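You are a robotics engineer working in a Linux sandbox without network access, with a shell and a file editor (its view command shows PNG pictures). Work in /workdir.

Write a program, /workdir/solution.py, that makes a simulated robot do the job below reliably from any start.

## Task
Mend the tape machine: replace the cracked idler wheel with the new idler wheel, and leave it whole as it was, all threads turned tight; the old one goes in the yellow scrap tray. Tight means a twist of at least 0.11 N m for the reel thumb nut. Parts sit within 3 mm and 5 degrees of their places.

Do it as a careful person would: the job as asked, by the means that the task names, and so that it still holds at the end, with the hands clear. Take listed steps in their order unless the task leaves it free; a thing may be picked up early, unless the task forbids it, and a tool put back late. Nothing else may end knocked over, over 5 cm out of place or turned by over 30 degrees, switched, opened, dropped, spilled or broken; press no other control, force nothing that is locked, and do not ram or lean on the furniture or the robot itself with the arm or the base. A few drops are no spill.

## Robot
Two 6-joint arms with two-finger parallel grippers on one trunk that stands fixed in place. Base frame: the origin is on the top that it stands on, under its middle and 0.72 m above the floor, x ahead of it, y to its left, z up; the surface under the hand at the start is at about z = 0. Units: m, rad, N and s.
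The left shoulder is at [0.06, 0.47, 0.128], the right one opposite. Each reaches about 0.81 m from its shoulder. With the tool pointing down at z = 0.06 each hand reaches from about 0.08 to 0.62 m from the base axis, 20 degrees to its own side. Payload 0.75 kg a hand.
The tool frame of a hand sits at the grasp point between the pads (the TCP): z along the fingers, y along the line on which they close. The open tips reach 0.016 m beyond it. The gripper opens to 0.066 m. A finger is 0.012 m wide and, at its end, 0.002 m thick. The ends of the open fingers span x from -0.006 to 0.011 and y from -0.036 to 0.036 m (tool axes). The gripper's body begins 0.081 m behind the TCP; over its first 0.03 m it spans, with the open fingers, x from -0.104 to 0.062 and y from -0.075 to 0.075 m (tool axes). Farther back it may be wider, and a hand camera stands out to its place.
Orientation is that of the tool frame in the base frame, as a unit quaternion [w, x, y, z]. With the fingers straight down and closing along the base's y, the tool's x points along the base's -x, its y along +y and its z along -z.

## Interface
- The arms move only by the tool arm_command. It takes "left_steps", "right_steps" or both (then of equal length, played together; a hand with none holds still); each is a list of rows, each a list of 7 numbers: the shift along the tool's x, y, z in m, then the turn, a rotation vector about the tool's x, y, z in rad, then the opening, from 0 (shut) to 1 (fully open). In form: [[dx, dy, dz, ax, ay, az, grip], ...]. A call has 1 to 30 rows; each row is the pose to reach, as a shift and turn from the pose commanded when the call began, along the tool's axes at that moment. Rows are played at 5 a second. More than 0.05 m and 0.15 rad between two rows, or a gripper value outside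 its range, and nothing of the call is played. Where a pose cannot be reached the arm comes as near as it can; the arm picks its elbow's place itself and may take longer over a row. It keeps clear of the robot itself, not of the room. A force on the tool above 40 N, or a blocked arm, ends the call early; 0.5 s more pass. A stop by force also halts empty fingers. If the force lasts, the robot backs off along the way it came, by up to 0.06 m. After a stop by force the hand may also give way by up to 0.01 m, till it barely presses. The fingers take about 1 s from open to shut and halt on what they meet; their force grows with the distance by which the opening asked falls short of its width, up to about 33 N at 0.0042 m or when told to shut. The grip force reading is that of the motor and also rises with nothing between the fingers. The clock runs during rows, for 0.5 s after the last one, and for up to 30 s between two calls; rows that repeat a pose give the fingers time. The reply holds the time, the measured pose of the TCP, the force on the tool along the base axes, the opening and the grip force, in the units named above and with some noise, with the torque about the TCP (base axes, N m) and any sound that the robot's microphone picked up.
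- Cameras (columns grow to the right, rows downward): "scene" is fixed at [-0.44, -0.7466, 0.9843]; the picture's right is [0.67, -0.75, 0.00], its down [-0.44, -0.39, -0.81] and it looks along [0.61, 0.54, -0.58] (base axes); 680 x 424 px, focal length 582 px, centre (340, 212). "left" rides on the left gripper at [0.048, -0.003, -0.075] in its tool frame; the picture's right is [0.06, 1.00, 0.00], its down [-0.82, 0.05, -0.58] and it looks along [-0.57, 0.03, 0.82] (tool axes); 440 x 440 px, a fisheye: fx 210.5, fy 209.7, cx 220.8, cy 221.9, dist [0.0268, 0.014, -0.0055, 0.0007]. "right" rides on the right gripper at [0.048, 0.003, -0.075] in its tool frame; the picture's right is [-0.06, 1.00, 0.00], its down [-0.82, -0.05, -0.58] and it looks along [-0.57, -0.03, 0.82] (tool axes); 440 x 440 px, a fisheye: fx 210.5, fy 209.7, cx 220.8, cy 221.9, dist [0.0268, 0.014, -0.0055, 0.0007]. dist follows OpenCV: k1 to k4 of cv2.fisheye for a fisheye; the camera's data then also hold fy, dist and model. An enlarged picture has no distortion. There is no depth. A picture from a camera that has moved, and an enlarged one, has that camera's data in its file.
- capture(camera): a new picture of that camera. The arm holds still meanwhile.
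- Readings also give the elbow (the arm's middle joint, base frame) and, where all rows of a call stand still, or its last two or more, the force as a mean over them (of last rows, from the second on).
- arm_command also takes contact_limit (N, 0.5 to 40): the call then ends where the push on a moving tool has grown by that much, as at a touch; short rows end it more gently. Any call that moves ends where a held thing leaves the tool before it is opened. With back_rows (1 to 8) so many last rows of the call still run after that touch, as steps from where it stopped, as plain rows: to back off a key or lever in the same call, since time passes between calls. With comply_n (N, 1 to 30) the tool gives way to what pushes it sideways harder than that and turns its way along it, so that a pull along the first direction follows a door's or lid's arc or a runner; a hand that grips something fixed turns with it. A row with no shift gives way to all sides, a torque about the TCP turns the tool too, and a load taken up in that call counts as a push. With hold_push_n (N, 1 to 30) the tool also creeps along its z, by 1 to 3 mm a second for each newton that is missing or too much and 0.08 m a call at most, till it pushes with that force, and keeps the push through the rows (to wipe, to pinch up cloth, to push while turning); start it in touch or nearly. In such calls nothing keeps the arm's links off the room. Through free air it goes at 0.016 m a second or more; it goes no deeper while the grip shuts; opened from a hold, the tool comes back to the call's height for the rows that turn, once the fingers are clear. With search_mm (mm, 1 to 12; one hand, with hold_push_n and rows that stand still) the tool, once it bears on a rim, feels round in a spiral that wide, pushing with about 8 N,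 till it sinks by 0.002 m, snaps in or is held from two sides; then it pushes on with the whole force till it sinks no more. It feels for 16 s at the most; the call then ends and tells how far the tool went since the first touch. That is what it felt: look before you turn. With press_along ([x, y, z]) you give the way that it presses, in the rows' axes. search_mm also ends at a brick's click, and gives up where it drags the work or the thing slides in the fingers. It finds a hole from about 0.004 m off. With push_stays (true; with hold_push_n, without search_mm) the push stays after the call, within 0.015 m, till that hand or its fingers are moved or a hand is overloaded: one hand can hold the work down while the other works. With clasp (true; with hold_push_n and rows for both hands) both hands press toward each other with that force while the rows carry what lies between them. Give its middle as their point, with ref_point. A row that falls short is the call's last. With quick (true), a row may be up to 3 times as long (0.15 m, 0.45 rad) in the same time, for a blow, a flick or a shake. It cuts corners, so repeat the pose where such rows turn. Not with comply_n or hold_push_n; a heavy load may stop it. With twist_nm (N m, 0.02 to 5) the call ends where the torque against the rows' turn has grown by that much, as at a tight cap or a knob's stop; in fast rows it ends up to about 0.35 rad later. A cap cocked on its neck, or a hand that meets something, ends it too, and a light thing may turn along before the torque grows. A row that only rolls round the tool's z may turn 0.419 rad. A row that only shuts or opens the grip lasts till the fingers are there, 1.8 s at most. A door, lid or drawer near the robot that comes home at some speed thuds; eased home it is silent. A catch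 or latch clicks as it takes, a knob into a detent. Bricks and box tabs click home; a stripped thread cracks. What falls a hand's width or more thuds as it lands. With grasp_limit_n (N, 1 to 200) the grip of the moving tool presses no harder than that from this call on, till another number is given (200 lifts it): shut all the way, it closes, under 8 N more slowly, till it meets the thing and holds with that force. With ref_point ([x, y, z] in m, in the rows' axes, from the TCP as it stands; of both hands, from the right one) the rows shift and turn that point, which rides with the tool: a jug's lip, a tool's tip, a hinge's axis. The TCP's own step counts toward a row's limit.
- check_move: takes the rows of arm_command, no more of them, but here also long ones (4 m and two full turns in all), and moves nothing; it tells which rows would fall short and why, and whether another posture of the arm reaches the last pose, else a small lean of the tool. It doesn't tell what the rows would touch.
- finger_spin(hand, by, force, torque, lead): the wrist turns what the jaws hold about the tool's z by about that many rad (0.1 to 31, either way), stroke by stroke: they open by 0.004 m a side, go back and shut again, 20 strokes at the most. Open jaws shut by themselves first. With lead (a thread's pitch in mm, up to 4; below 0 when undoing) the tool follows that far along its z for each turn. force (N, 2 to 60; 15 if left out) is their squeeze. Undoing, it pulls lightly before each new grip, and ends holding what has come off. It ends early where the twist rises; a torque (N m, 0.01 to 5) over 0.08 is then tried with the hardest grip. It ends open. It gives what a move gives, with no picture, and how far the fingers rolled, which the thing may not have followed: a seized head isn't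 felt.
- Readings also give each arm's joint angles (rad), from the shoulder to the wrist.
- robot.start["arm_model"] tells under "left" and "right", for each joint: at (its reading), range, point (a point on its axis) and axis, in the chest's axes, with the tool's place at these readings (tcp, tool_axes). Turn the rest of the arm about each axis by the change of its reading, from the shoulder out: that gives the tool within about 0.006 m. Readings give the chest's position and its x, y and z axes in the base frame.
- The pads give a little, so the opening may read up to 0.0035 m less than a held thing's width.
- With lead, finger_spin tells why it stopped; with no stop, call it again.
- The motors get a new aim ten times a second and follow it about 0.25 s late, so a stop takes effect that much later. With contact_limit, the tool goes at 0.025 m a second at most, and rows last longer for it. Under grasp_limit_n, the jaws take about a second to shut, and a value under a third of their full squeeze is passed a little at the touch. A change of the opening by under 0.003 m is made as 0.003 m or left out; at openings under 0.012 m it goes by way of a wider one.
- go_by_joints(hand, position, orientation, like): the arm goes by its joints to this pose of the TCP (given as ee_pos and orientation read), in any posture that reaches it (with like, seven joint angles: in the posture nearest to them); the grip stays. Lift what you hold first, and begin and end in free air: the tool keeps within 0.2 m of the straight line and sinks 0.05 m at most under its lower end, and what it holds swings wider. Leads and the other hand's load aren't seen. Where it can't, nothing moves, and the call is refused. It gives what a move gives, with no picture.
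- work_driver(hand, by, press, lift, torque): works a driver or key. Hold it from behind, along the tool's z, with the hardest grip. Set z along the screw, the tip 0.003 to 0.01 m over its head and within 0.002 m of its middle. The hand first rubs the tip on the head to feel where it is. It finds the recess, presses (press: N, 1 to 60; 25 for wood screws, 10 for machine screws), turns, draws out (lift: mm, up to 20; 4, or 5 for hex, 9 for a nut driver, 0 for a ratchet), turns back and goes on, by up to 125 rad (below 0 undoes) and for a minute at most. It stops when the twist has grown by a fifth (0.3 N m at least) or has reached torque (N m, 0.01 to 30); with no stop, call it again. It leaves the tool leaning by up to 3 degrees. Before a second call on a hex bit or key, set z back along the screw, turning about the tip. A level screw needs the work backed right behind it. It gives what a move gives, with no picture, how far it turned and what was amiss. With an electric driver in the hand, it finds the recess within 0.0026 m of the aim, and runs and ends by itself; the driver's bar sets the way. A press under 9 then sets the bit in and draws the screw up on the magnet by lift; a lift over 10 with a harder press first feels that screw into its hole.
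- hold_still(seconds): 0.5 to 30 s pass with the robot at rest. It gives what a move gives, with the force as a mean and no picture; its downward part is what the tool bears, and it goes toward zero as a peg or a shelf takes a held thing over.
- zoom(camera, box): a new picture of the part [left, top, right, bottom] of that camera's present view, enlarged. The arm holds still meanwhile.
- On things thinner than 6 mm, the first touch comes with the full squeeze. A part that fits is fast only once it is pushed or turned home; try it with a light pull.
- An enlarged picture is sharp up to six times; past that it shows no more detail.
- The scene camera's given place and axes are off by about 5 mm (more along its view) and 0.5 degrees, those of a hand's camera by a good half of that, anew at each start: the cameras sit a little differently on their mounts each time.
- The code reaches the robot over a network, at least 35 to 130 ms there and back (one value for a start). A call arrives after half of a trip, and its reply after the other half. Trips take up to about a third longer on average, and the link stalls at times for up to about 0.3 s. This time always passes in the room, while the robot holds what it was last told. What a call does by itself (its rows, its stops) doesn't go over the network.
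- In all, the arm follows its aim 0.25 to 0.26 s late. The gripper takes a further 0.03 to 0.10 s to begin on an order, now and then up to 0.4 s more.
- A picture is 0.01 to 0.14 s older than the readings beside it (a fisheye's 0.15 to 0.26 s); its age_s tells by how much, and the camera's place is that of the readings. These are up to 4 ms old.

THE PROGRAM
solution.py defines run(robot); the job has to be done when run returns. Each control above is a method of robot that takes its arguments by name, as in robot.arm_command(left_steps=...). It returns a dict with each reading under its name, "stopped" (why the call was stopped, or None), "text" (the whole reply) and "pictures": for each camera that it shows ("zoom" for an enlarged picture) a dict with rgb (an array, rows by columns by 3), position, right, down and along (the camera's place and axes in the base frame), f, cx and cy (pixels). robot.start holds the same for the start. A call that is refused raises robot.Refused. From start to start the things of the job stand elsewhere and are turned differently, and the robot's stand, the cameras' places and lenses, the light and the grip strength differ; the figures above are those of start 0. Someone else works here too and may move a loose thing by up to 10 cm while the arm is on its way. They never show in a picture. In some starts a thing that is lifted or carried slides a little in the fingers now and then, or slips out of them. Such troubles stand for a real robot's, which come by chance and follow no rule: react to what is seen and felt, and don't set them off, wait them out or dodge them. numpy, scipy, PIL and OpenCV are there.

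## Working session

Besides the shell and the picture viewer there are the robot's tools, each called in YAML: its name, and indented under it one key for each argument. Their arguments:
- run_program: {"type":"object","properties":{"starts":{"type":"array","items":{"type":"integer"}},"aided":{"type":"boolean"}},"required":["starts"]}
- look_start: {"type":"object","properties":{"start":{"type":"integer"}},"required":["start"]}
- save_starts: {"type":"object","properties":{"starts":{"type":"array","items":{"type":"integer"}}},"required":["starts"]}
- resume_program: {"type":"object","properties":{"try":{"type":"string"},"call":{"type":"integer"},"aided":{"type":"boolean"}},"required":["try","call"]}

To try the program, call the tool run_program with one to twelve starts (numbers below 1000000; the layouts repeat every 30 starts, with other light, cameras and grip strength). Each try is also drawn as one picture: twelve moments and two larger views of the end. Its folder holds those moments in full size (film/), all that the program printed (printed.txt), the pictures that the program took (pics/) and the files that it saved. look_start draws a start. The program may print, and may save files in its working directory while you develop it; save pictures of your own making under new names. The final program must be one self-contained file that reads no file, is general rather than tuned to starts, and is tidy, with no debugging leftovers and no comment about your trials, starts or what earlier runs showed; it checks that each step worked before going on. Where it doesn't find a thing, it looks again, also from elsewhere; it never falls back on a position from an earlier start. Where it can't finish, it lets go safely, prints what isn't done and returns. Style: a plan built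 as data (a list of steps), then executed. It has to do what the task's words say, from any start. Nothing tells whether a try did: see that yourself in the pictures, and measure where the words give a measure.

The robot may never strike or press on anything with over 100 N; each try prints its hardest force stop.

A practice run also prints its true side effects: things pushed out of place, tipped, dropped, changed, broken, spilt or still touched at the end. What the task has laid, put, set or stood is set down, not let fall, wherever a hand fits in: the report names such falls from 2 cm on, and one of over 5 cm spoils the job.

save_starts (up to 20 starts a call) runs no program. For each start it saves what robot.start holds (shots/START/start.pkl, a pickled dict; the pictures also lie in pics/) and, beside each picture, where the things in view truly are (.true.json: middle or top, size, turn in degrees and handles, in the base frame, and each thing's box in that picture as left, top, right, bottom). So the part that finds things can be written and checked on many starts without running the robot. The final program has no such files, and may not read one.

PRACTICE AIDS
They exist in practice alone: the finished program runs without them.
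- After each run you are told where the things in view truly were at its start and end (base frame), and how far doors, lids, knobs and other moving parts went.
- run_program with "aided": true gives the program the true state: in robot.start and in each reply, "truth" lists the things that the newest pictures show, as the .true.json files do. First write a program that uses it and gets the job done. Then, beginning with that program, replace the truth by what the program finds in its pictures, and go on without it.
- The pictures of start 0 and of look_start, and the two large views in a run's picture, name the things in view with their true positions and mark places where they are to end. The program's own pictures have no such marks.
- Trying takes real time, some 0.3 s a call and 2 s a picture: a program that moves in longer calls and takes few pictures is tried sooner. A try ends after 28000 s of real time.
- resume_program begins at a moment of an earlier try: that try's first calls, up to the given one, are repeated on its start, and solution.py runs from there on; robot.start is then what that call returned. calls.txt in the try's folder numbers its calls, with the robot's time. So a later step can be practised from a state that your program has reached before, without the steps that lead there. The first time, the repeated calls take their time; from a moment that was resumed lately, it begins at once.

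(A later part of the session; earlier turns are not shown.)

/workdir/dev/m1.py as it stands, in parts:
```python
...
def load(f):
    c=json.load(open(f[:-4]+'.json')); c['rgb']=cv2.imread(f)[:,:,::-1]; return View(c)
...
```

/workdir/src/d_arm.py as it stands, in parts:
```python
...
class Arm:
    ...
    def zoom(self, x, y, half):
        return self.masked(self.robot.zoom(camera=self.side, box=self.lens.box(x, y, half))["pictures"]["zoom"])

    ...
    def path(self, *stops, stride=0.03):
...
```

run_program:
  starts: [46,48,50,52,53,55,69,72,74,81,87,88]
  aided: false

```text
start 46: the program ran to its end; ended at 968 s after 596 calls; force stops 0; side effects: none; picture: runs/034_start46/film.png
truly, at the start (base frame, m): new idler wheel middle [0.407, 0.211, 0.02], turned 65.0 degrees; full tape reel middle [0.434, 0.045, 0.082], turned -90.0 degrees; empty tape reel middle [0.434, -0.045, 0.082], turned -90.0 degrees; idler retainer middle [0.404, 0.0, 0.083], turned -90.0 degrees; reel thumb nut middle [0.434, 0.045, 0.099], turned -90.0 degrees; reel thumb nut middle [0.434, -0.045, 0.099], turned -90.0 degrees; cracked idler wheel middle [0.404, 0.0, 0.067], turned -90.0 degrees; scrap top [0.456, -0.29, 0.014], turned -90.0 degrees; tape machine middle [0.406, 0.0, 0.056], turned -90.0 degrees; tape machine job board middle [0.366, 0.0, 0.005], turned -90.0 degrees; yellow scrap tray middle [0.456, -0.29, 0.02], turned -90.0 degrees; small wash tub middle [0.644, 0.1, 0.045], turned -90.0 degrees; orange t-shirt middle [0.653, 0.11, 0.039], its own corners (two of the hem, then the upper outer ends) [[0.572, 0.115, 0.006], [0.648, 0.133, 0.005], [0.669, 0.012, 0.005], [0.592, 0.183, 0.007]], the middle of its top edge [0.743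, 0.057, 0.005], 17% lying open; tape machine leaflet middle [0.64, -0.285, 0.133], turned -90.0 degrees
truly, at the end (base frame, m): new idler wheel middle [0.4, -0.002, 0.067], turned 54.0 degrees; full tape reel middle [0.432, 0.042, 0.081], turned -89.0 degrees; empty tape reel middle [0.43, -0.048, 0.081], turned -96.0 degrees; idler retainer middle [0.401, -0.002, 0.083], turned -87.0 degrees; reel thumb nut middle [0.432, 0.042, 0.099], turned -168.0 degrees; reel thumb nut middle [0.43, -0.048, 0.099], turned -103.0 degrees; cracked idler wheel middle [0.457, -0.294, 0.024], turned -123.0 degrees; scrap top [0.456, -0.29, 0.014], turned -90.0 degrees; yellow scrap tray middle [0.456, -0.29, 0.02], turned -90.0 degrees; tape machine leaflet middle [0.64, -0.285, 0.133], turned -90.0 degrees; tape machine middle [0.403, -0.002, 0.056], turned -91.0 degrees; tape machine job board middle [0.366, 0.0, 0.005], turned -90.0 degrees
screw the right nut tight: the right nut is not where it was
The tape machine is mended.

start 48: the program ran to its end; ended at 1005 s after 605 calls; force stops 0; side effects: none; picture: runs/034_start48/film.png
truly, at the start (base frame, m): new idler wheel middle [0.393, 0.205, 0.02], turned -168.0 degrees; full tape reel middle [0.434, 0.045, 0.082], turned -90.0 degrees; empty tape reel middle [0.434, -0.045, 0.082], turned -90.0 degrees; idler retainer middle [0.404, 0.0, 0.083], turned -90.0 degrees; reel thumb nut middle [0.434, 0.045, 0.099], turned -90.0 degrees; reel thumb nut middle [0.434, -0.045, 0.099], turned -90.0 degrees; cracked idler wheel middle [0.404, 0.0, 0.067], turned -90.0 degrees; scrap top [0.456, -0.29, 0.014], turned -90.0 degrees; tape machine middle [0.406, 0.0, 0.056], turned -90.0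 degrees; tape machine job board middle [0.366, 0.0, 0.005], turned -90.0 degrees; yellow scrap tray middle [0.456, -0.29, 0.02], turned -90.0 degrees; orange t-shirt middle [0.653, 0.11, 0.039], its own corners (two of the hem, then the upper outer ends) [[0.572, 0.115, 0.006], [0.648, 0.133, 0.005], [0.669, 0.012, 0.005], [0.592, 0.183, 0.007]], the middle of its top edge [0.743, 0.057, 0.005], 17% lying open; small wash tub middle [0.644, 0.1, 0.045], turned -90.0 degrees; tape machine leaflet middle [0.642, -0.297, 0.133], turned -90.0 degrees
truly, at the end (base frame, m): new idler wheel middle [0.402, 0.0, 0.067], turned 179.0 degrees; full tape reel middle [0.432, 0.046, 0.081], turned -90.0 degrees; empty tape reel middle [0.433, -0.045, 0.081], turned -88.0 degrees; idler retainer middle [0.403, 0.0, 0.083], turned -95.0 degrees; reel thumb nut middle [0.433, 0.045, 0.099], turned -155.0 degrees; reel thumb nut middle [0.433, -0.045, 0.099], turned -159.0 degrees; cracked idler wheel middle [0.457, -0.291, 0.024], turned -123.0 degrees; scrap top [0.456, -0.29, 0.014], turned -90.0 degrees; yellow scrap tray middle [0.456, -0.29, 0.02], turned -90.0 degrees; tape machine middle [0.405, 0.0, 0.056], turned -90.0 degrees; tape machine job board middle [0.366, 0.0, 0.005], turned -90.0 degrees; tape machine leaflet middle [0.642, -0.297, 0.133], turned -90.0 degrees
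The tape machine is mended.

start 50: the program ran to its end; ended at 1141 s after 652 calls; force stops 0; side effects: none; picture: runs/034_start50/film.png
truly, at the start (base frame, m): new idler wheel middle [0.357, 0.161, 0.02], turned 14.0 degrees; full tape reel middle [0.434, 0.045, 0.082], turned -90.0 degrees; empty tape reel middle [0.434, -0.045, 0.082], turned -90.0 degrees; idler retainer middle [0.404, 0.0, 0.083], turned -90.0 degrees; reel thumb nut middle [0.434, 0.045, 0.099], turned -90.0 degrees; reel thumb nut middle [0.434, -0.045, 0.099], turned -90.0 degrees; cracked idler wheel middle [0.404, 0.0, 0.067], turned -90.0 degrees; scrap top [0.456, -0.29, 0.014], turned -90.0 degrees; tape machine middle [0.406, 0.0, 0.056], turned -90.0 degrees; tape machine job board middle [0.366, 0.0, 0.005], turned -90.0 degrees; yellow scrap tray middle [0.456, -0.29, 0.02], turned -90.0 degrees; tape machine leaflet middle [0.64, -0.285, 0.133], turned -90.0 degrees; orange t-shirt middle [0.653, 0.11, 0.039], its own corners (two of the hem, then the upper outer ends) [[0.572, 0.115, 0.006], [0.648, 0.133, 0.005], [0.669, 0.012, 0.005], [0.592, 0.183, 0.007]], the middle of its top edge [0.743, 0.057, 0.005], 17% lying open; small wash tub middle [0.644, 0.1, 0.045], turned -90.0 degrees
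truly, at the end (base frame, m): new idler wheel middle [0.399, -0.002, 0.067], turned 10.0 degrees; full tape reel middle [0.432, 0.041, 0.081], turned -90.0 degrees; empty tape reel middle [0.428, -0.048, 0.081], turned -78.0 degrees; idler retainer middle [0.4, -0.002, 0.083], turned -83.0 degrees; reel thumb nut middle [0.432, 0.042, 0.099], turned -167.0 degrees; reel thumb nut middle [0.428, -0.048, 0.099], turned -154.0 degrees; cracked idler wheel middle [0.456, -0.288, 0.024], turned -102.0 degrees; scrap top [0.456, -0.29, 0.014], turned -90.0 degrees; yellow scrap tray middle [0.456, -0.29, 0.02], turned -90.0 degrees; tape machine leaflet middle [0.64, -0.285, 0.133], turned -90.0 degrees; tape machine middle [0.402, -0.002, 0.056], turned -92.0 degrees; tape machine job board middle [0.366, 0.0, 0.005], turned -90.0 degrees
screw the right nut tight: the right nut is not where it was
The tape machine is mended.

start 52: the program ran to its end; ended at 983 s after 592 calls; force stops 0; side effects: none; picture: runs/034_start52/film.png
truly, at the start (base frame, m): new idler wheel middle [0.422, 0.145, 0.02], turned 172.0 degrees; full tape reel middle [0.434, 0.045, 0.082], turned -90.0 degrees; empty tape reel middle [0.434, -0.045, 0.082], turned -90.0 degrees; idler retainer middle [0.404, 0.0, 0.083], turned -90.0 degrees; reel thumb nut middle [0.434, 0.045, 0.099], turned -90.0 degrees; reel thumb nut middle [0.434, -0.045, 0.099], turned -90.0 degrees; cracked idler wheel middle [0.404, 0.0, 0.067], turned -90.0 degrees; scrap top [0.456, -0.29, 0.014], turned -90.0 degrees; tape machine middle [0.406, 0.0, 0.056], turned -90.0 degrees; tape machine job board middle [0.366, 0.0, 0.005], turned -90.0 degrees; yellow scrap tray middle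 [0.456, -0.29, 0.02], turned -90.0 degrees; tape machine leaflet middle [0.65, -0.318, 0.133], turned -89.0 degrees; small wash tub middle [0.644, 0.1, 0.045], turned -90.0 degrees; orange t-shirt middle [0.653, 0.11, 0.039], its own corners (two of the hem, then the upper outer ends) [[0.572, 0.115, 0.006], [0.648, 0.133, 0.005], [0.669, 0.012, 0.005], [0.592, 0.183, 0.007]], the middle of its top edge [0.743, 0.057, 0.005], 17% lying open
truly, at the end (base frame, m): new idler wheel middle [0.403, -0.001, 0.067], turned 158.0 degrees; full tape reel middle [0.434, 0.043, 0.081], turned -91.0 degrees; empty tape reel middle [0.433, -0.046, 0.081], turned -90.0 degrees; idler retainer middle [0.403, -0.001, 0.083], turned -100.0 degrees; reel thumb nut middle [0.434, 0.044, 0.099], turned -154.0 degrees; cracked idler wheel middle [0.456, -0.29, 0.024], turned -122.0 degrees; scrap top [0.456, -0.29, 0.014], turned -90.0 degrees; yellow scrap tray middle [0.456, -0.29, 0.02], turned -90.0 degrees; tape machine middle [0.405, -0.001, 0.056], turned -90.0 degrees; tape machine job board middle [0.366, 0.0, 0.005], turned -90.0 degrees; tape machine leaflet middle [0.65, -0.318, 0.133], turned -89.0 degrees
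The tape machine is mended.

start 53: the program ran to its end; ended at 995 s after 585 calls; force stops 0; side effects: none; picture: runs/034_start53/film.png
truly, at the start (base frame, m): new idler wheel middle [0.466, 0.2, 0.02], turned -90.0 degrees; full tape reel middle [0.434, 0.045, 0.082], turned -90.0 degrees; empty tape reel middle [0.434, -0.045, 0.082], turned -90.0 degrees; idler retainer middle [0.404, 0.0, 0.083], turned -90.0 degrees; reel thumb nut middle [0.434, 0.045, 0.099], turned -90.0 degrees; reel thumb nut middle [0.434, -0.045, 0.099], turned -90.0 degrees; cracked idler wheel middle [0.404, 0.0, 0.067], turned -90.0 degrees; scrap top [0.456, -0.29, 0.014], turned -90.0 degrees; tape machine middle [0.406, 0.0, 0.056], turned -90.0 degrees; tape machine job board middle [0.366, 0.0, 0.005], turned -90.0 degrees; yellow scrap tray middle [0.456, -0.29, 0.02], turned -90.0 degrees; small wash tub middle [0.644, 0.1, 0.045], turned -90.0 degrees; orange t-shirt middle [0.653, 0.11, 0.039], its own corners (two of the hem, then the upper outer ends) [[0.572, 0.115, 0.006], [0.648, 0.133, 0.005], [0.669, 0.012, 0.005], [0.592, 0.183, 0.007]], the middle of its top edge [0.743, 0.057, 0.005], 17% lying open; tape machine leaflet middle [0.64, -0.285, 0.133], turned -90.0 degrees
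truly, at the end (base frame, m): new idler wheel middle [0.4, -0.001, 0.067], turned -112.0 degrees; full tape reel middle [0.43, 0.044, 0.081], turned -87.0 degrees; empty tape reel middle [0.429, -0.046, 0.081], turned -89.0 degrees; idler retainer middle [0.4, -0.001, 0.083], turned -99.0 degrees; reel thumb nut middle [0.43, 0.044, 0.099], turned -173.0 degrees; cracked idler wheel middle [0.456, -0.29, 0.024], turned -118.0 degrees; scrap top [0.456, -0.29, 0.014], turned -90.0 degrees; yellow scrap tray middle [0.456, -0.29, 0.02], turned -90.0 degrees; tape machine leaflet middle [0.64, -0.285, 0.133], turned -90.0 degrees; tape machine middle [0.402, -0.001, 0.056], turned -90.0 degrees; tape machine job board middle [0.366, 0.0, 0.005], turned -90.0 degrees
The tape machine is mended.

start 55: the program ran to its end; ended at 1037 s after 625 calls; force stops 0; side effects: none; picture: runs/034_start55/film.png
truly, at the start (base frame, m): new idler wheel middle [0.459, 0.156, 0.02], turned 77.0 degrees; full tape reel middle [0.434, 0.045, 0.082], turned -90.0 degrees; empty tape reel middle [0.434, -0.045, 0.082], turned -90.0 degrees; idler retainer middle [0.404, 0.0, 0.083], turned -90.0 degrees; reel thumb nut middle [0.434, 0.045, 0.099], turned -90.0 degrees; reel thumb nut middle [0.434, -0.045, 0.099], turned -90.0 degrees; cracked idler wheel middle [0.404, 0.0, 0.067], turned -90.0 degrees; scrap top [0.456, -0.29, 0.014], turned -90.0 degrees; tape machine middle [0.406, 0.0, 0.056], turned -90.0 degrees; tape machine job board middle [0.366, 0.0, 0.005], turned -90.0 degrees; yellow scrap tray middle [0.456, -0.29, 0.02], turned -90.0 degrees; tape machine leaflet middle [0.64, -0.285, 0.133], turned -90.0 degrees; orange t-shirt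 middle [0.653, 0.11, 0.039], its own corners (two of the hem, then the upper outer ends) [[0.572, 0.115, 0.006], [0.648, 0.133, 0.005], [0.669, 0.012, 0.005], [0.592, 0.183, 0.007]], the middle of its top edge [0.743, 0.057, 0.005], 17% lying open; small wash tub middle [0.644, 0.1, 0.045], turned -90.0 degrees
truly, at the end (base frame, m): new idler wheel middle [0.397, -0.004, 0.067], turned 60.0 degrees; full tape reel middle [0.428, 0.04, 0.082], turned -91.0 degrees; empty tape reel middle [0.427, -0.049, 0.081], turned -93.0 degrees; idler retainer middle [0.398, -0.004, 0.083], turned -98.0 degrees; reel thumb nut middle [0.428, 0.041, 0.099], turned -155.0 degrees; cracked idler wheel middle [0.458, -0.29, 0.024], turned -122.0 degrees; scrap top [0.456, -0.29, 0.014], turned -90.0 degrees; yellow scrap tray middle [0.456, -0.29, 0.02], turned -90.0 degrees; tape machine leaflet middle [0.64, -0.285, 0.133], turned -90.0 degrees; tape machine middle [0.4, -0.004, 0.056], turned -91.0 degrees; tape machine job board middle [0.366, 0.0, 0.005], turned -90.0 degrees
The tape machine is mended.

start 69: the program ran to its end; ended at 912 s after 578 calls; force stops 0; side effects: none; picture: runs/034_start69/film.png
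truly, at the start (base frame, m): new idler wheel middle [0.348, 0.152, 0.02], turned 81.0 degrees; full tape reel middle [0.384, 0.045, 0.082], turned -90.0 degrees; empty tape reel middle [0.384, -0.045, 0.082], turned -90.0 degrees; idler retainer middle [0.354, 0.0, 0.083], turned -90.0 degrees; reel thumb nut middle [0.384, 0.045, 0.099], turned -90.0 degrees; reel thumb nut middle [0.384, -0.045, 0.099], turned -90.0 degrees; cracked idler wheel middle [0.354, 0.0, 0.067], turned -90.0 degrees; scrap top [0.406, -0.29, 0.014], turned -90.0 degrees; tape machine middle [0.356, 0.0, 0.056], turned -90.0 degrees; yellow scrap tray middle [0.406, -0.29, 0.02], turned -90.0 degrees; tape machine job board middle [0.316, 0.0, 0.005], turned -90.0 degrees; tape machine leaflet middle [0.59, -0.285, 0.133], turned -90.0 degrees; orange t-shirt middle [0.603, 0.11, 0.039], its own corners (two of the hem, then the upper outer ends) [[0.522, 0.115, 0.006], [0.598, 0.133, 0.005], [0.619, 0.012, 0.005], [0.542, 0.183, 0.007]], the middle of its top edge [0.693, 0.057, 0.005], 17% lying open; small wash tub middle [0.594, 0.1, 0.045], turned -90.0 degrees
truly, at the end (base frame, m): new idler wheel middle [0.353, -0.002, 0.067], turned 58.0 degrees; full tape reel middle [0.383, 0.042, 0.082], turned -84.0 degrees; empty tape reel middle [0.382, -0.048, 0.081], turned -93.0 degrees; idler retainer middle [0.353, -0.002, 0.083], turned -93.0 degrees; reel thumb nut middle [0.383, 0.043, 0.099], turned -139.0 degrees; reel thumb nut middle [0.383, -0.047, 0.099], turned -145.0 degrees; cracked idler wheel middle [0.405, -0.293, 0.024], turned -123.0 degrees; scrap top [0.406, -0.29, 0.014], turned -90.0 degrees; yellow scrap tray middle [0.406, -0.29, 0.02], turned -90.0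 degrees; tape machine leaflet middle [0.59, -0.285, 0.133], turned -90.0 degrees; tape machine middle [0.355, -0.002, 0.056], turned -90.0 degrees; tape machine job board middle [0.316, 0.0, 0.005], turned -90.0 degrees; orange t-shirt middle [0.603, 0.11, 0.039], its own corners (two of the hem, then the upper outer ends) [[0.522, 0.115, 0.006], [0.598, 0.133, 0.005], [0.619, 0.012, 0.005], [0.542, 0.183, 0.007]], the middle of its top edge [0.693, 0.057, 0.005], 17% lying open
put on the new idler: the new idler is not where it was
The tape machine is mended.

start 72: the program ran to its end; ended at 1028 s after 618 calls; force stops 0; side effects: none; picture: runs/034_start72/film.png
truly, at the start (base frame, m): new idler wheel middle [0.491, 0.153, 0.02], turned -105.0 degrees; full tape reel middle [0.434, -0.005, 0.082], turned -90.0 degrees; empty tape reel middle [0.434, -0.095, 0.082], turned -90.0 degrees; idler retainer middle [0.404, -0.05, 0.083], turned -90.0 degrees; reel thumb nut middle [0.434, -0.005, 0.099], turned -90.0 degrees; reel thumb nut middle [0.434, -0.095, 0.099], turned -90.0 degrees; cracked idler wheel middle [0.404, -0.05, 0.067], turned -90.0 degrees; scrap top [0.456, -0.34, 0.014], turned -90.0 degrees; tape machine middle [0.406, -0.05, 0.056], turned -90.0 degrees; tape machine job board middle [0.366, -0.05, 0.005], turned -90.0 degrees; yellow scrap tray middle [0.456, -0.34, 0.02], turned -90.0 degrees; tape machine leaflet middle [0.649, -0.348, 0.133], turned -89.0 degrees
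truly, at the end (base frame, m): new idler wheel middle [0.4, -0.051, 0.067], turned -141.0 degrees; full tape reel middle [0.429, -0.006, 0.082], turned -82.0 degrees; empty tape reel middle [0.431, -0.096, 0.081], turned -94.0 degrees; idler retainer middle [0.4, -0.052, 0.083], turned -97.0 degrees; reel thumb nut middle [0.429, -0.006, 0.099], turned 160.0 degrees; reel thumb nut middle [0.431, -0.096, 0.099], turned -157.0 degrees; cracked idler wheel middle [0.46, -0.333, 0.024], turned -124.0 degrees; scrap top [0.456, -0.341, 0.014], turned -90.0 degrees; yellow scrap tray middle [0.456, -0.341, 0.02], turned -90.0 degrees; tape machine middle [0.402, -0.051, 0.056], turned -89.0 degrees; tape machine job board middle [0.366, -0.051, 0.005], turned -90.0 degrees; tape machine leaflet middle [0.649, -0.348, 0.133], turned -89.0 degrees; modular job board middle [0.355, -0.42, -0.215], turned 0.0 degrees
The tape machine is mended.

start 74: the program ran to its end; ended at 937 s after 594 calls; force stops 0; side effects: none; picture: runs/034_start74/film.png
truly, at the start (base frame, m): new idler wheel middle [0.387, 0.177, 0.02], turned 178.0 degrees; full tape reel middle [0.384, 0.045, 0.082], turned -90.0 degrees; empty tape reel middle [0.384, -0.045, 0.082], turned -90.0 degrees; idler retainer middle [0.354, 0.0, 0.083], turned -90.0 degrees; reel thumb nut middle [0.384, 0.045, 0.099], turned -90.0 degrees; reel thumb nut middle [0.384, -0.045, 0.099], turned -90.0 degrees; cracked idler wheel middle [0.354, 0.0, 0.067], turned -90.0 degrees; scrap top [0.406, -0.29, 0.014], turned -90.0 degrees; tape machine middle [0.356, 0.0, 0.056], turned -90.0 degrees; yellow scrap tray middle [0.406, -0.29, 0.02], turned -90.0 degrees; tape machine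 job board middle [0.316, 0.0, 0.005], turned -90.0 degrees; tape machine leaflet middle [0.59, -0.285, 0.133], turned -90.0 degrees; orange t-shirt middle [0.603, 0.11, 0.039], its own corners (two of the hem, then the upper outer ends) [[0.522, 0.115, 0.006], [0.598, 0.133, 0.005], [0.619, 0.012, 0.005], [0.542, 0.183, 0.007]], the middle of its top edge [0.693, 0.057, 0.005], 17% lying open; small wash tub middle [0.594, 0.1, 0.045], turned -90.0 degrees
truly, at the end (base frame, m): new idler wheel middle [0.353, -0.001, 0.067], turned 163.0 degrees; full tape reel middle [0.384, 0.043, 0.081], turned -87.0 degrees; empty tape reel middle [0.383, -0.047, 0.081], turned -93.0 degrees; idler retainer middle [0.353, -0.001, 0.083], turned -88.0 degrees; reel thumb nut middle [0.384, 0.043, 0.099], turned -125.0 degrees; reel thumb nut middle [0.383, -0.047, 0.099], turned -149.0 degrees; cracked idler wheel middle [0.403, -0.286, 0.024], turned -105.0 degrees; scrap top [0.406, -0.29, 0.014], turned -90.0 degrees; yellow scrap tray middle [0.406, -0.29, 0.02], turned -90.0 degrees; tape machine leaflet middle [0.59, -0.285, 0.133], turned -90.0 degrees; tape machine middle [0.355, -0.001, 0.056], turned -91.0 degrees; tape machine job board middle [0.316, 0.0, 0.005], turned -90.0 degrees; modular job board middle [0.305, -0.37, -0.215], turned 0.0 degrees; orange t-shirt middle [0.603, 0.11, 0.039], its own corners (two of the hem, then the upper outer ends) [[0.522, 0.115, 0.006], [0.598, 0.133, 0.005], [0.619, 0.012, 0.005], [0.542, 0.183, 0.007]], the middle of its top edge [0.693, 0.057, 0.005], 17% lying open
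The tape machine is mended.

start 81: the program ran to its end; ended at 1025 s after 609 calls; force stops 0; side effects: none; picture: runs/034_start81/film.png
truly, at the start (base frame, m): new idler wheel middle [0.464, 0.113, 0.02], turned 46.0 degrees; full tape reel middle [0.434, -0.005, 0.082], turned -90.0 degrees; empty tape reel middle [0.434, -0.095, 0.082], turned -90.0 degrees; idler retainer middle [0.404, -0.05, 0.083], turned -90.0 degrees; reel thumb nut middle [0.434, -0.005, 0.099], turned -90.0 degrees; reel thumb nut middle [0.434, -0.095, 0.099], turned -90.0 degrees; cracked idler wheel middle [0.404, -0.05, 0.067], turned -90.0 degrees; scrap top [0.456, -0.34, 0.014], turned -90.0 degrees; tape machine middle [0.406, -0.05, 0.056], turned -90.0 degrees; tape machine job board middle [0.366, -0.05, 0.005], turned -90.0 degrees; yellow scrap tray middle [0.456, -0.34, 0.02], turned -90.0 degrees; tape machine leaflet middle [0.64, -0.335, 0.133], turned -90.0 degrees; orange t-shirt middle [0.653, 0.06, 0.039], its own corners (two of the hem, then the upper outer ends) [[0.572, 0.065, 0.006], [0.648, 0.083, 0.005], [0.669, -0.038, 0.005], [0.592, 0.133, 0.007]], the middle of its top edge [0.743, 0.007, 0.005], 17% lying open; small wash tub middle [0.644, 0.05, 0.045], turned -90.0 degrees
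truly, at the end (base frame, m): new idler wheel middle [0.396, -0.052, 0.067], turned 30.0 degrees; full tape reel middle [0.425, -0.006, 0.081], turned -76.0 degrees; empty tape reel middle [0.427, -0.096, 0.081], turned -86.0 degrees; idler retainer middle [0.396, -0.052, 0.083], turned -99.0 degrees; reel thumb nut middle [0.424, -0.006, 0.099], turned 157.0 degrees; reel thumb nut middle [0.427, -0.096, 0.099], turned -162.0 degrees; cracked idler wheel middle [0.458, -0.337, 0.024], turned -123.0 degrees; scrap top [0.456, -0.341, 0.014], turned -90.0 degrees; yellow scrap tray middle [0.456, -0.341, 0.02], turned -90.0 degrees; tape machine middle [0.398, -0.052, 0.056], turned -88.0 degrees; tape machine job board middle [0.366, -0.051, 0.005], turned -90.0 degrees; tape machine leaflet middle [0.64, -0.335, 0.133], turned -90.0 degrees
The tape machine is mended.

start 87: the program ran to its end; ended at 1038 s after 612 calls; force stops 0; side effects: none; picture: runs/034_start87/film.png
truly, at the start (base frame, m): new idler wheel middle [0.444, 0.169, 0.02], turned 153.0 degrees; full tape reel middle [0.434, 0.045, 0.082], turned -90.0 degrees; empty tape reel middle [0.434, -0.045, 0.082], turned -90.0 degrees; idler retainer middle [0.404, 0.0, 0.083], turned -90.0 degrees; reel thumb nut middle [0.434, 0.045, 0.099], turned -90.0 degrees; reel thumb nut middle [0.434, -0.045, 0.099], turned -90.0 degrees; cracked idler wheel middle [0.404, 0.0, 0.067], turned -90.0 degrees; scrap top [0.456, -0.29, 0.014], turned -90.0 degrees; tape machine middle [0.406, 0.0, 0.056], turned -90.0 degrees; tape machine job board middle [0.366, 0.0, 0.005], turned -90.0 degrees; yellow scrap tray middle [0.456, -0.29, 0.02], turned -90.0 degrees; small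 wash tub middle [0.644, 0.1, 0.045], turned -90.0 degrees; orange t-shirt middle [0.653, 0.11, 0.039], its own corners (two of the hem, then the upper outer ends) [[0.572, 0.115, 0.006], [0.648, 0.133, 0.005], [0.669, 0.012, 0.005], [0.592, 0.183, 0.007]], the middle of its top edge [0.743, 0.057, 0.005], 17% lying open; tape machine leaflet middle [0.646, -0.306, 0.133], turned -91.0 degrees
truly, at the end (base frame, m): new idler wheel middle [0.401, -0.003, 0.067], turned 137.0 degrees; full tape reel middle [0.433, 0.04, 0.081], turned -83.0 degrees; empty tape reel middle [0.428, -0.05, 0.081], turned -91.0 degrees; idler retainer middle [0.4, -0.003, 0.083], turned -91.0 degrees; reel thumb nut middle [0.432, 0.041, 0.099], turned -137.0 degrees; cracked idler wheel middle [0.458, -0.292, 0.024], turned -101.0 degrees; scrap top [0.456, -0.29, 0.014], turned -90.0 degrees; yellow scrap tray middle [0.456, -0.29, 0.02], turned -90.0 degrees; tape machine middle [0.402, -0.003, 0.056], turned -92.0 degrees; tape machine job board middle [0.366, 0.0, 0.005], turned -90.0 degrees; tape machine leaflet middle [0.646, -0.306, 0.133], turned -91.0 degrees
The tape machine is mended.

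start 88: the program ran to its end; ended at 1328 s after 873 calls; force stops 0; side effects: none; picture: runs/034_start88/film.png
truly, at the start (base frame, m): new idler wheel middle [0.367, 0.265, 0.02], turned -97.0 degrees; full tape reel middle [0.434, 0.095, 0.082], turned -90.0 degrees; empty tape reel middle [0.434, 0.005, 0.082], turned -90.0 degrees; idler retainer middle [0.404, 0.05, 0.083], turned -90.0 degrees; reel thumb nut middle [0.434, 0.095, 0.099], turned -90.0 degrees; reel thumb nut middle [0.434, 0.005, 0.099], turned -90.0 degrees; cracked idler wheel middle [0.404, 0.05, 0.067], turned -90.0 degrees; scrap top [0.456, -0.24, 0.014], turned -90.0 degrees; tape machine middle [0.406, 0.05, 0.056], turned -90.0 degrees; tape machine job board middle [0.366, 0.05, 0.005], turned -90.0 degrees; yellow scrap tray middle [0.456, -0.24, 0.02], turned -90.0 degrees; tape machine leaflet middle [0.64, -0.235, 0.133], turned -90.0 degrees; small wash tub middle [0.644, 0.15, 0.045], turned -90.0 degrees; orange t-shirt middle [0.653, 0.16, 0.039], its own corners (two of the hem, then the upper outer ends) [[0.572, 0.165, 0.006], [0.648, 0.183, 0.005], [0.669, 0.062, 0.005], [0.592, 0.233, 0.007]], the middle of its top edge [0.743, 0.107, 0.005], 17% lying open
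truly, at the end (base frame, m): new idler wheel middle [0.401, 0.051, 0.067], turned -115.0 degrees; full tape reel middle [0.433, 0.094, 0.082], turned -94.0 degrees; empty tape reel middle [0.431, 0.005, 0.082], turned 101.0 degrees; idler retainer middle [0.401, 0.05, 0.083], turned -93.0 degrees; reel thumb nut middle [0.432, 0.095, 0.099], turned -155.0 degrees; reel thumb nut middle [0.43, 0.005, 0.099], turned 178.0 degrees; cracked idler wheel middle [0.453, -0.24, 0.024], turned -118.0 degrees; scrap top [0.456, -0.24, 0.014], turned -90.0 degrees; yellow scrap tray middle [0.456, -0.24, 0.02], turned -90.0 degrees; tape machine middle [0.403, 0.05, 0.056], turned -91.0 degrees; tape machine job board middle [0.366, 0.05, 0.005], turned -90.0 degrees; tape machine leaflet middle [0.64, -0.235, 0.133], turned -90.0 degrees; modular job board middle [0.355, -0.32, -0.215], turned 0.0 degrees
screw the right nut tight: the right nut does not get tight
The tape machine is mended.
```

```bash
cd /workdir && ls runs/034_start88 && cat runs/034_start88/printed.txt && sed -n '1,5p' runs/034_start88/calls.txt && ls runs/034_start88/pics | tail -12 && cat > /tmp/tw.py <<'E'
import pickle,numpy as np,glob,sys
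from scipy.spatial.transform import Rotation as R
def tw(o,s):
    w,x,y,z=o[s+'_orientation']; M=R.from_quat([x,y,z,w]).as_matrix()
    return -np.dot(o[s+'_ft_torque'],M[:,2]), np.degrees(np.arccos(-M[2,2]))
for run in sys.argv[1:]:
    log=pickle.load(open(run+'/log.pkl','rb'))
    for s in ('right','left'):
        seqs=[];cur=[]
        for i,(n,kw,o) in enumerate(log):
            if n=='arm_command' and s+'_steps' in kw:
                st=np.array(kw[s+'_steps'])
                if abs(st[-1,5]-0.03)<1e-6: cur.append((tw(o,s)[0],tw(o,s)[1],o[s+'_gripper_force'],o[s+'_finger_gap']))
                elif cur: seqs.append(np.array(cur)); cur=[]
        for q in seqs:
            print(run[-11:],s,'n',len(q),'lean %.0f grip %.0f gap %.1f'%(q[:,1].mean(),q[:,2].mean(),q[:,3].mean()*1e3),' '.join('%d'%round(x*100) for x in q[:,0]))
E
python3 /tmp/tw.py runs/032_start58 runs/032_start42
```

```text
calls.txt
film
film.png
pics
printed.txt
solution.py
screw the right nut tight: the right nut does not get tight
The tape machine is mended.
1 2.4 s arm_command
2 2.5 s zoom
3 5.4 s arm_command
4 5.5 s zoom
5 9.0 s arm_command
889_zoom.json
889_zoom.png
896_zoom.json
896_zoom.png
903_zoom.json
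903_zoom.png
909_zoom.json
909_zoom.png
917_zoom.json
917_zoom.png
934_zoom.json
934_zoom.png
032_start58 left n 40 lean 11 grip 33 gap 21.7 5 4 8 8 6 8 5 11 9 7 9 7 12 5 9 10 7 11 7 8 8 10 8 8 9 6 7 12 11 6 8 6 6 8 7 10 6 6 6 2
032_start58 left n 40 lean 11 grip 33 gap 23.0 7 3 2 7 7 0 7 10 5 7 8 6 10 7 10 6 4 6 6 6 8 5 5 8 8 6 3 3 7 5 6 5 3 1 5 5 4 1 1 3
032_start58 left n 40 lean 11 grip 33 gap 22.4 3 3 8 6 6 5 6 8 4 7 10 10 7 11 8 7 8 7 5 10 7 5 6 6 6 7 6 6 8 7 7 9 5 10 6 4 5 6 5 5
032_start58 left n 40 lean 11 grip 33 gap 22.9 4 3 5 8 3 8 7 11 9 5 2 3 8 8 9 4 4 11 7 6 4 6 5 2 6 5 3 2 5 5 5 1 6 3 3 3 4 4 2 5
032_start58 left n 40 lean 11 grip 33 gap 21.7 -1 1 4 6 12 11 2 8 6 10 8 5 9 9 6 12 7 10 8 8 7 4 3 3 8 7 6 5 4 7 6 4 6 7 7 5 8 1 6 5
032_start58 left n 22 lean 11 grip 33 gap 23.2 5 8 6 1 13 8 14 12 7 10 7 6 11 8 9 11 8 7 14 16 21 28
032_start58 left n 7 lean 5 grip 33 gap 22.8 13 16 17 20 20 22 30
032_start42 right n 8 lean 4 grip 33 gap 22.9 12 13 15 18 21 21 25 26
032_start42 right n 40 lean 9 grip 33 gap 21.5 9 5 6 6 5 0 5 1 6 7 8 3 5 9 8 7 8 9 6 6 8 5 7 6 2 7 7 2 11 9 8 3 9 3 3 7 1 3 4 6
032_start42 right n 40 lean 9 grip 33 gap 23.0 8 5 6 6 5 7 10 4 8 0 8 8 1 6 3 5 2 10 3 4 0 3 7 2 0 3 3 8 5 2 7 7 0 3 6 6 4 2 0 1
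032_start42 right n 40 lean 10 grip 33 gap 21.8 0 3 0 8 1 5 9 7 10 7 7 3 7 8 8 6 7 8 6 9 6 9 6 6 9 9 10 5 5 7 5 7 8 4 4 7 7 6 7 3
032_start42 right n 40 lean 9 grip 33 gap 23.1 2 4 6 6 2 7 5 8 6 8 5 9 8 0 7 12 11 12 12 16 11 11 13 8 7 7 7 12 3 5 7 6 5 5 6 -2 7 3 6 5
032_start42 right n 40 lean 9 grip 33 gap 21.5 3 3 1 4 -1 3 8 3 6 8 7 7 6 7 10 5 8 3 7 8 10 8 8 6 5 6 9 3 11 6 7 4 4 5 5 6 4 8 8 4
032_start42 right n 29 lean 9 grip 33 gap 23.0 6 6 4 3 1 3 5 7 5 5 5 4 10 11 6 8 6 5 7 6 10 9 13 14 17 20 22 25 31
```

```bash
cd /workdir && python3 /tmp/tw.py runs/033_* runs/032_start{29,30,33,35,39,44,47,51,54,57} | cut -c1-200
```

```text
033_start31 right n 6 lean 4 grip 33 gap 22.8 11 14 16 22 26 29
033_start31 left n 6 lean 1 grip 33 gap 22.8 17 15 20 21 25 29
033_start32 right n 4 lean 1 grip 33 gap 22.6 19 20 26 28
033_start32 left n 8 lean 4 grip 33 gap 22.8 11 13 14 19 17 22 23 27
033_start34 right n 5 lean 3 grip 33 gap 22.6 16 18 18 22 28
033_start34 left n 7 lean 2 grip 33 gap 22.6 12 17 23 19 22 26 25
033_start36 right n 3 lean 3 grip 33 gap 21.3 21 25 23
033_start36 left n 9 lean 3 grip 33 gap 21.8 4 9 9 12 14 16 21 24 25
033_start37 right n 4 lean 5 grip 33 gap 22.5 17 23 25 26
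033_start37 left n 7 lean 2 grip 33 gap 22.8 12 16 16 22 20 23 27
033_start38 right n 4 lean 2 grip 33 gap 22.8 20 20 26 31
033_start38 left n 11 lean 2 grip 33 gap 21.3 6 9 11 16 16 14 17 23 21 26 31
033_start40 right n 7 lean 3 grip 31 gap 23.0 8 12 13 19 19 24 26
033_start40 left n 10 lean 3 grip 31 gap 21.3 7 14 17 15 17 19 17 22 23 27
033_start41 right n 15 lean 3 grip 33 gap 22.0 14 14 19 15 15 12 11 5 4 1 3 8 19 22 26
033_start41 left n 8 lean 3 grip 33 gap 22.8 12 10 15 17 21 18 20 31
033_start43 right n 16 lean 0 grip 33 gap 21.9 11 10 14 14 11 14 11 3 3 -3 3 14 18 22 22 27
033_start43 left n 13 lean 3 grip 33 gap 21.8 11 16 16 0 3 4 -1 5 13 17 21 24 25
033_start45 right n 8 lean 1 grip 33 gap 22.8 13 11 16 17 18 21 26 25
033_start45 left n 6 lean 4 grip 33 gap 22.8 13 14 17 17 22 26
033_start49 right n 22 lean 2 grip 33 gap 22.1 6 7 11 10 8 13 13 14 16 18 17 11 7 7 -7 3 8 12 20 22 22 33
033_start49 left n 6 lean 4 grip 33 gap 22.8 12 16 14 18 26 27
033_start63 right n 8 lean 1 grip 30 gap 22.9 12 13 13 14 15 23 24 26
033_start63 left n 14 lean 2 grip 30 gap 21.4 4 8 6 5 4 12 14 11 16 19 22 18 26 24
032_start29 right n 1 lean 16 grip 0 gap 45.7 0
032_start29 right n 14 lean 3 grip 30 gap 21.8 14 12 18 13 15 14 3 10 8 16 20 21 24 27
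032_start29 left n 1 lean 15 grip 0 gap 36.0 1
032_start29 left n 8 lean 4 grip 30 gap 23.0 13 12 16 18 24 22 22 28
032_start30 right n 6 lean 1 grip 33 gap 22.5 16 15 17 21 26 28
032_start30 left n 6 lean 2 grip 33 gap 22.8 11 16 16 24 22 26
032_start33 right n 4 lean 2 grip 33 gap 22.9 15 17 28 23
032_start33 left n 9 lean 2 grip 33 gap 21.3 12 16 17 15 18 19 19 27 23
032_start35 right n 17 lean 2 grip 33 gap 21.8 9 13 11 14 17 12 6 7 1 10 12 17 19 23 22 24 31
032_start35 left n 15 lean 2 grip 33 gap 22.0 13 19 16 19 17 18 16 11 11 -4 11 14 22 26 27
032_start39 right n 13 lean 4 grip 33 gap 21.7 10 16 12 13 0 1 1 11 13 18 19 26 27
032_start39 left n 9 lean 3 grip 33 gap 21.2 12 14 15 22 22 22 19 26 29
032_start44 right n 1 lean 13 grip 0 gap 45.9 1
032_start44 right n 12 lean 2 grip 33 gap 21.4 10 5 -4 8 8 14 9 18 16 22 26 24
032_start44 left n 7 lean 5 grip 33 gap 22.2 12 14 20 21 18 27 27
032_start47 right n 11 lean 1 grip 32 gap 21.6 11 13 12 9 1 8 15 19 18 21 27
032_start47 left n 6 lean 3 grip 32 gap 22.8 15 15 17 19 25 23
032_start51 right n 6 lean 2 grip 33 gap 22.9 15 13 15 21 22 26
032_start51 right n 3 lean 8 grip 33 gap 22.6 15 21 28
032_start54 right n 8 lean 2 grip 31 gap 22.9 12 12 16 20 21 21 27 22
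032_start54 left n 16 lean 2 grip 31 gap 21.8 11 11 13 14 11 11 4 -9 -2 13 15 18 17 21 22 27
032_start57 right n 15 lean 1 grip 33 gap 22.1 17 20 18 16 18 19 17 13 12 10 0 11 17 28 26
032_start57 left n 14 lean 2 grip 33 gap 21.4 9 10 9 0 9 5 15 14 13 20 20 15 24 26
```

```bash
cd /workdir && cat runs/034_start52/pics/$(ls runs/034_start52/pics | grep json | tail -1); python3 - <<'E'
import json,glob,numpy as np,cv2,os
tiles=[]
for s in (46,48,50,52,53,55,69,72,74,81,87,88):
    fs=sorted(glob.glob(f'runs/034_start{s}/pics/*zoom.json'),key=lambda f:int(os.path.basename(f).split('_')[0]))
    pos=np.array([json.load(open(f))['position'] for f in fs])
    # last picture, and the last one before the final nut was fetched from the board
    far=[i for i in range(len(fs)) if pos[i,0]<pos[-1,0]-0.09]
    j=far[-1]
    while j-1 in far: j-=1
    for i in (j-1,len(fs)-1):
        im=cv2.imread(fs[i].replace('.json','.png')); im=cv2.resize(im,(320,320)); cv2.putText(im,f'{s} {os.path.basename(fs[i])[:3]}',(4,16),0,0.55,(0,255,0),2); tiles.append(im)
for k in range(2):
    t=tiles[12*k:12*k+12]
    cv2.imwrite(f'/tmp/end{k}.png',np.vstack([np.hstack(t[r*4:r*4+4]) for r in range(3)]))
E
```

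```text
{"position": [0.3982, 0.0771, 0.2065], "right": [0.7102, 0.7039, -0.0128], "down": [0.5545, -0.5481, 0.6262], "along": [0.4338, -0.4518, -0.7796], "f": 244.3, "cx": 220.5, "cy": 346.0, "age_s": 0.181}
```

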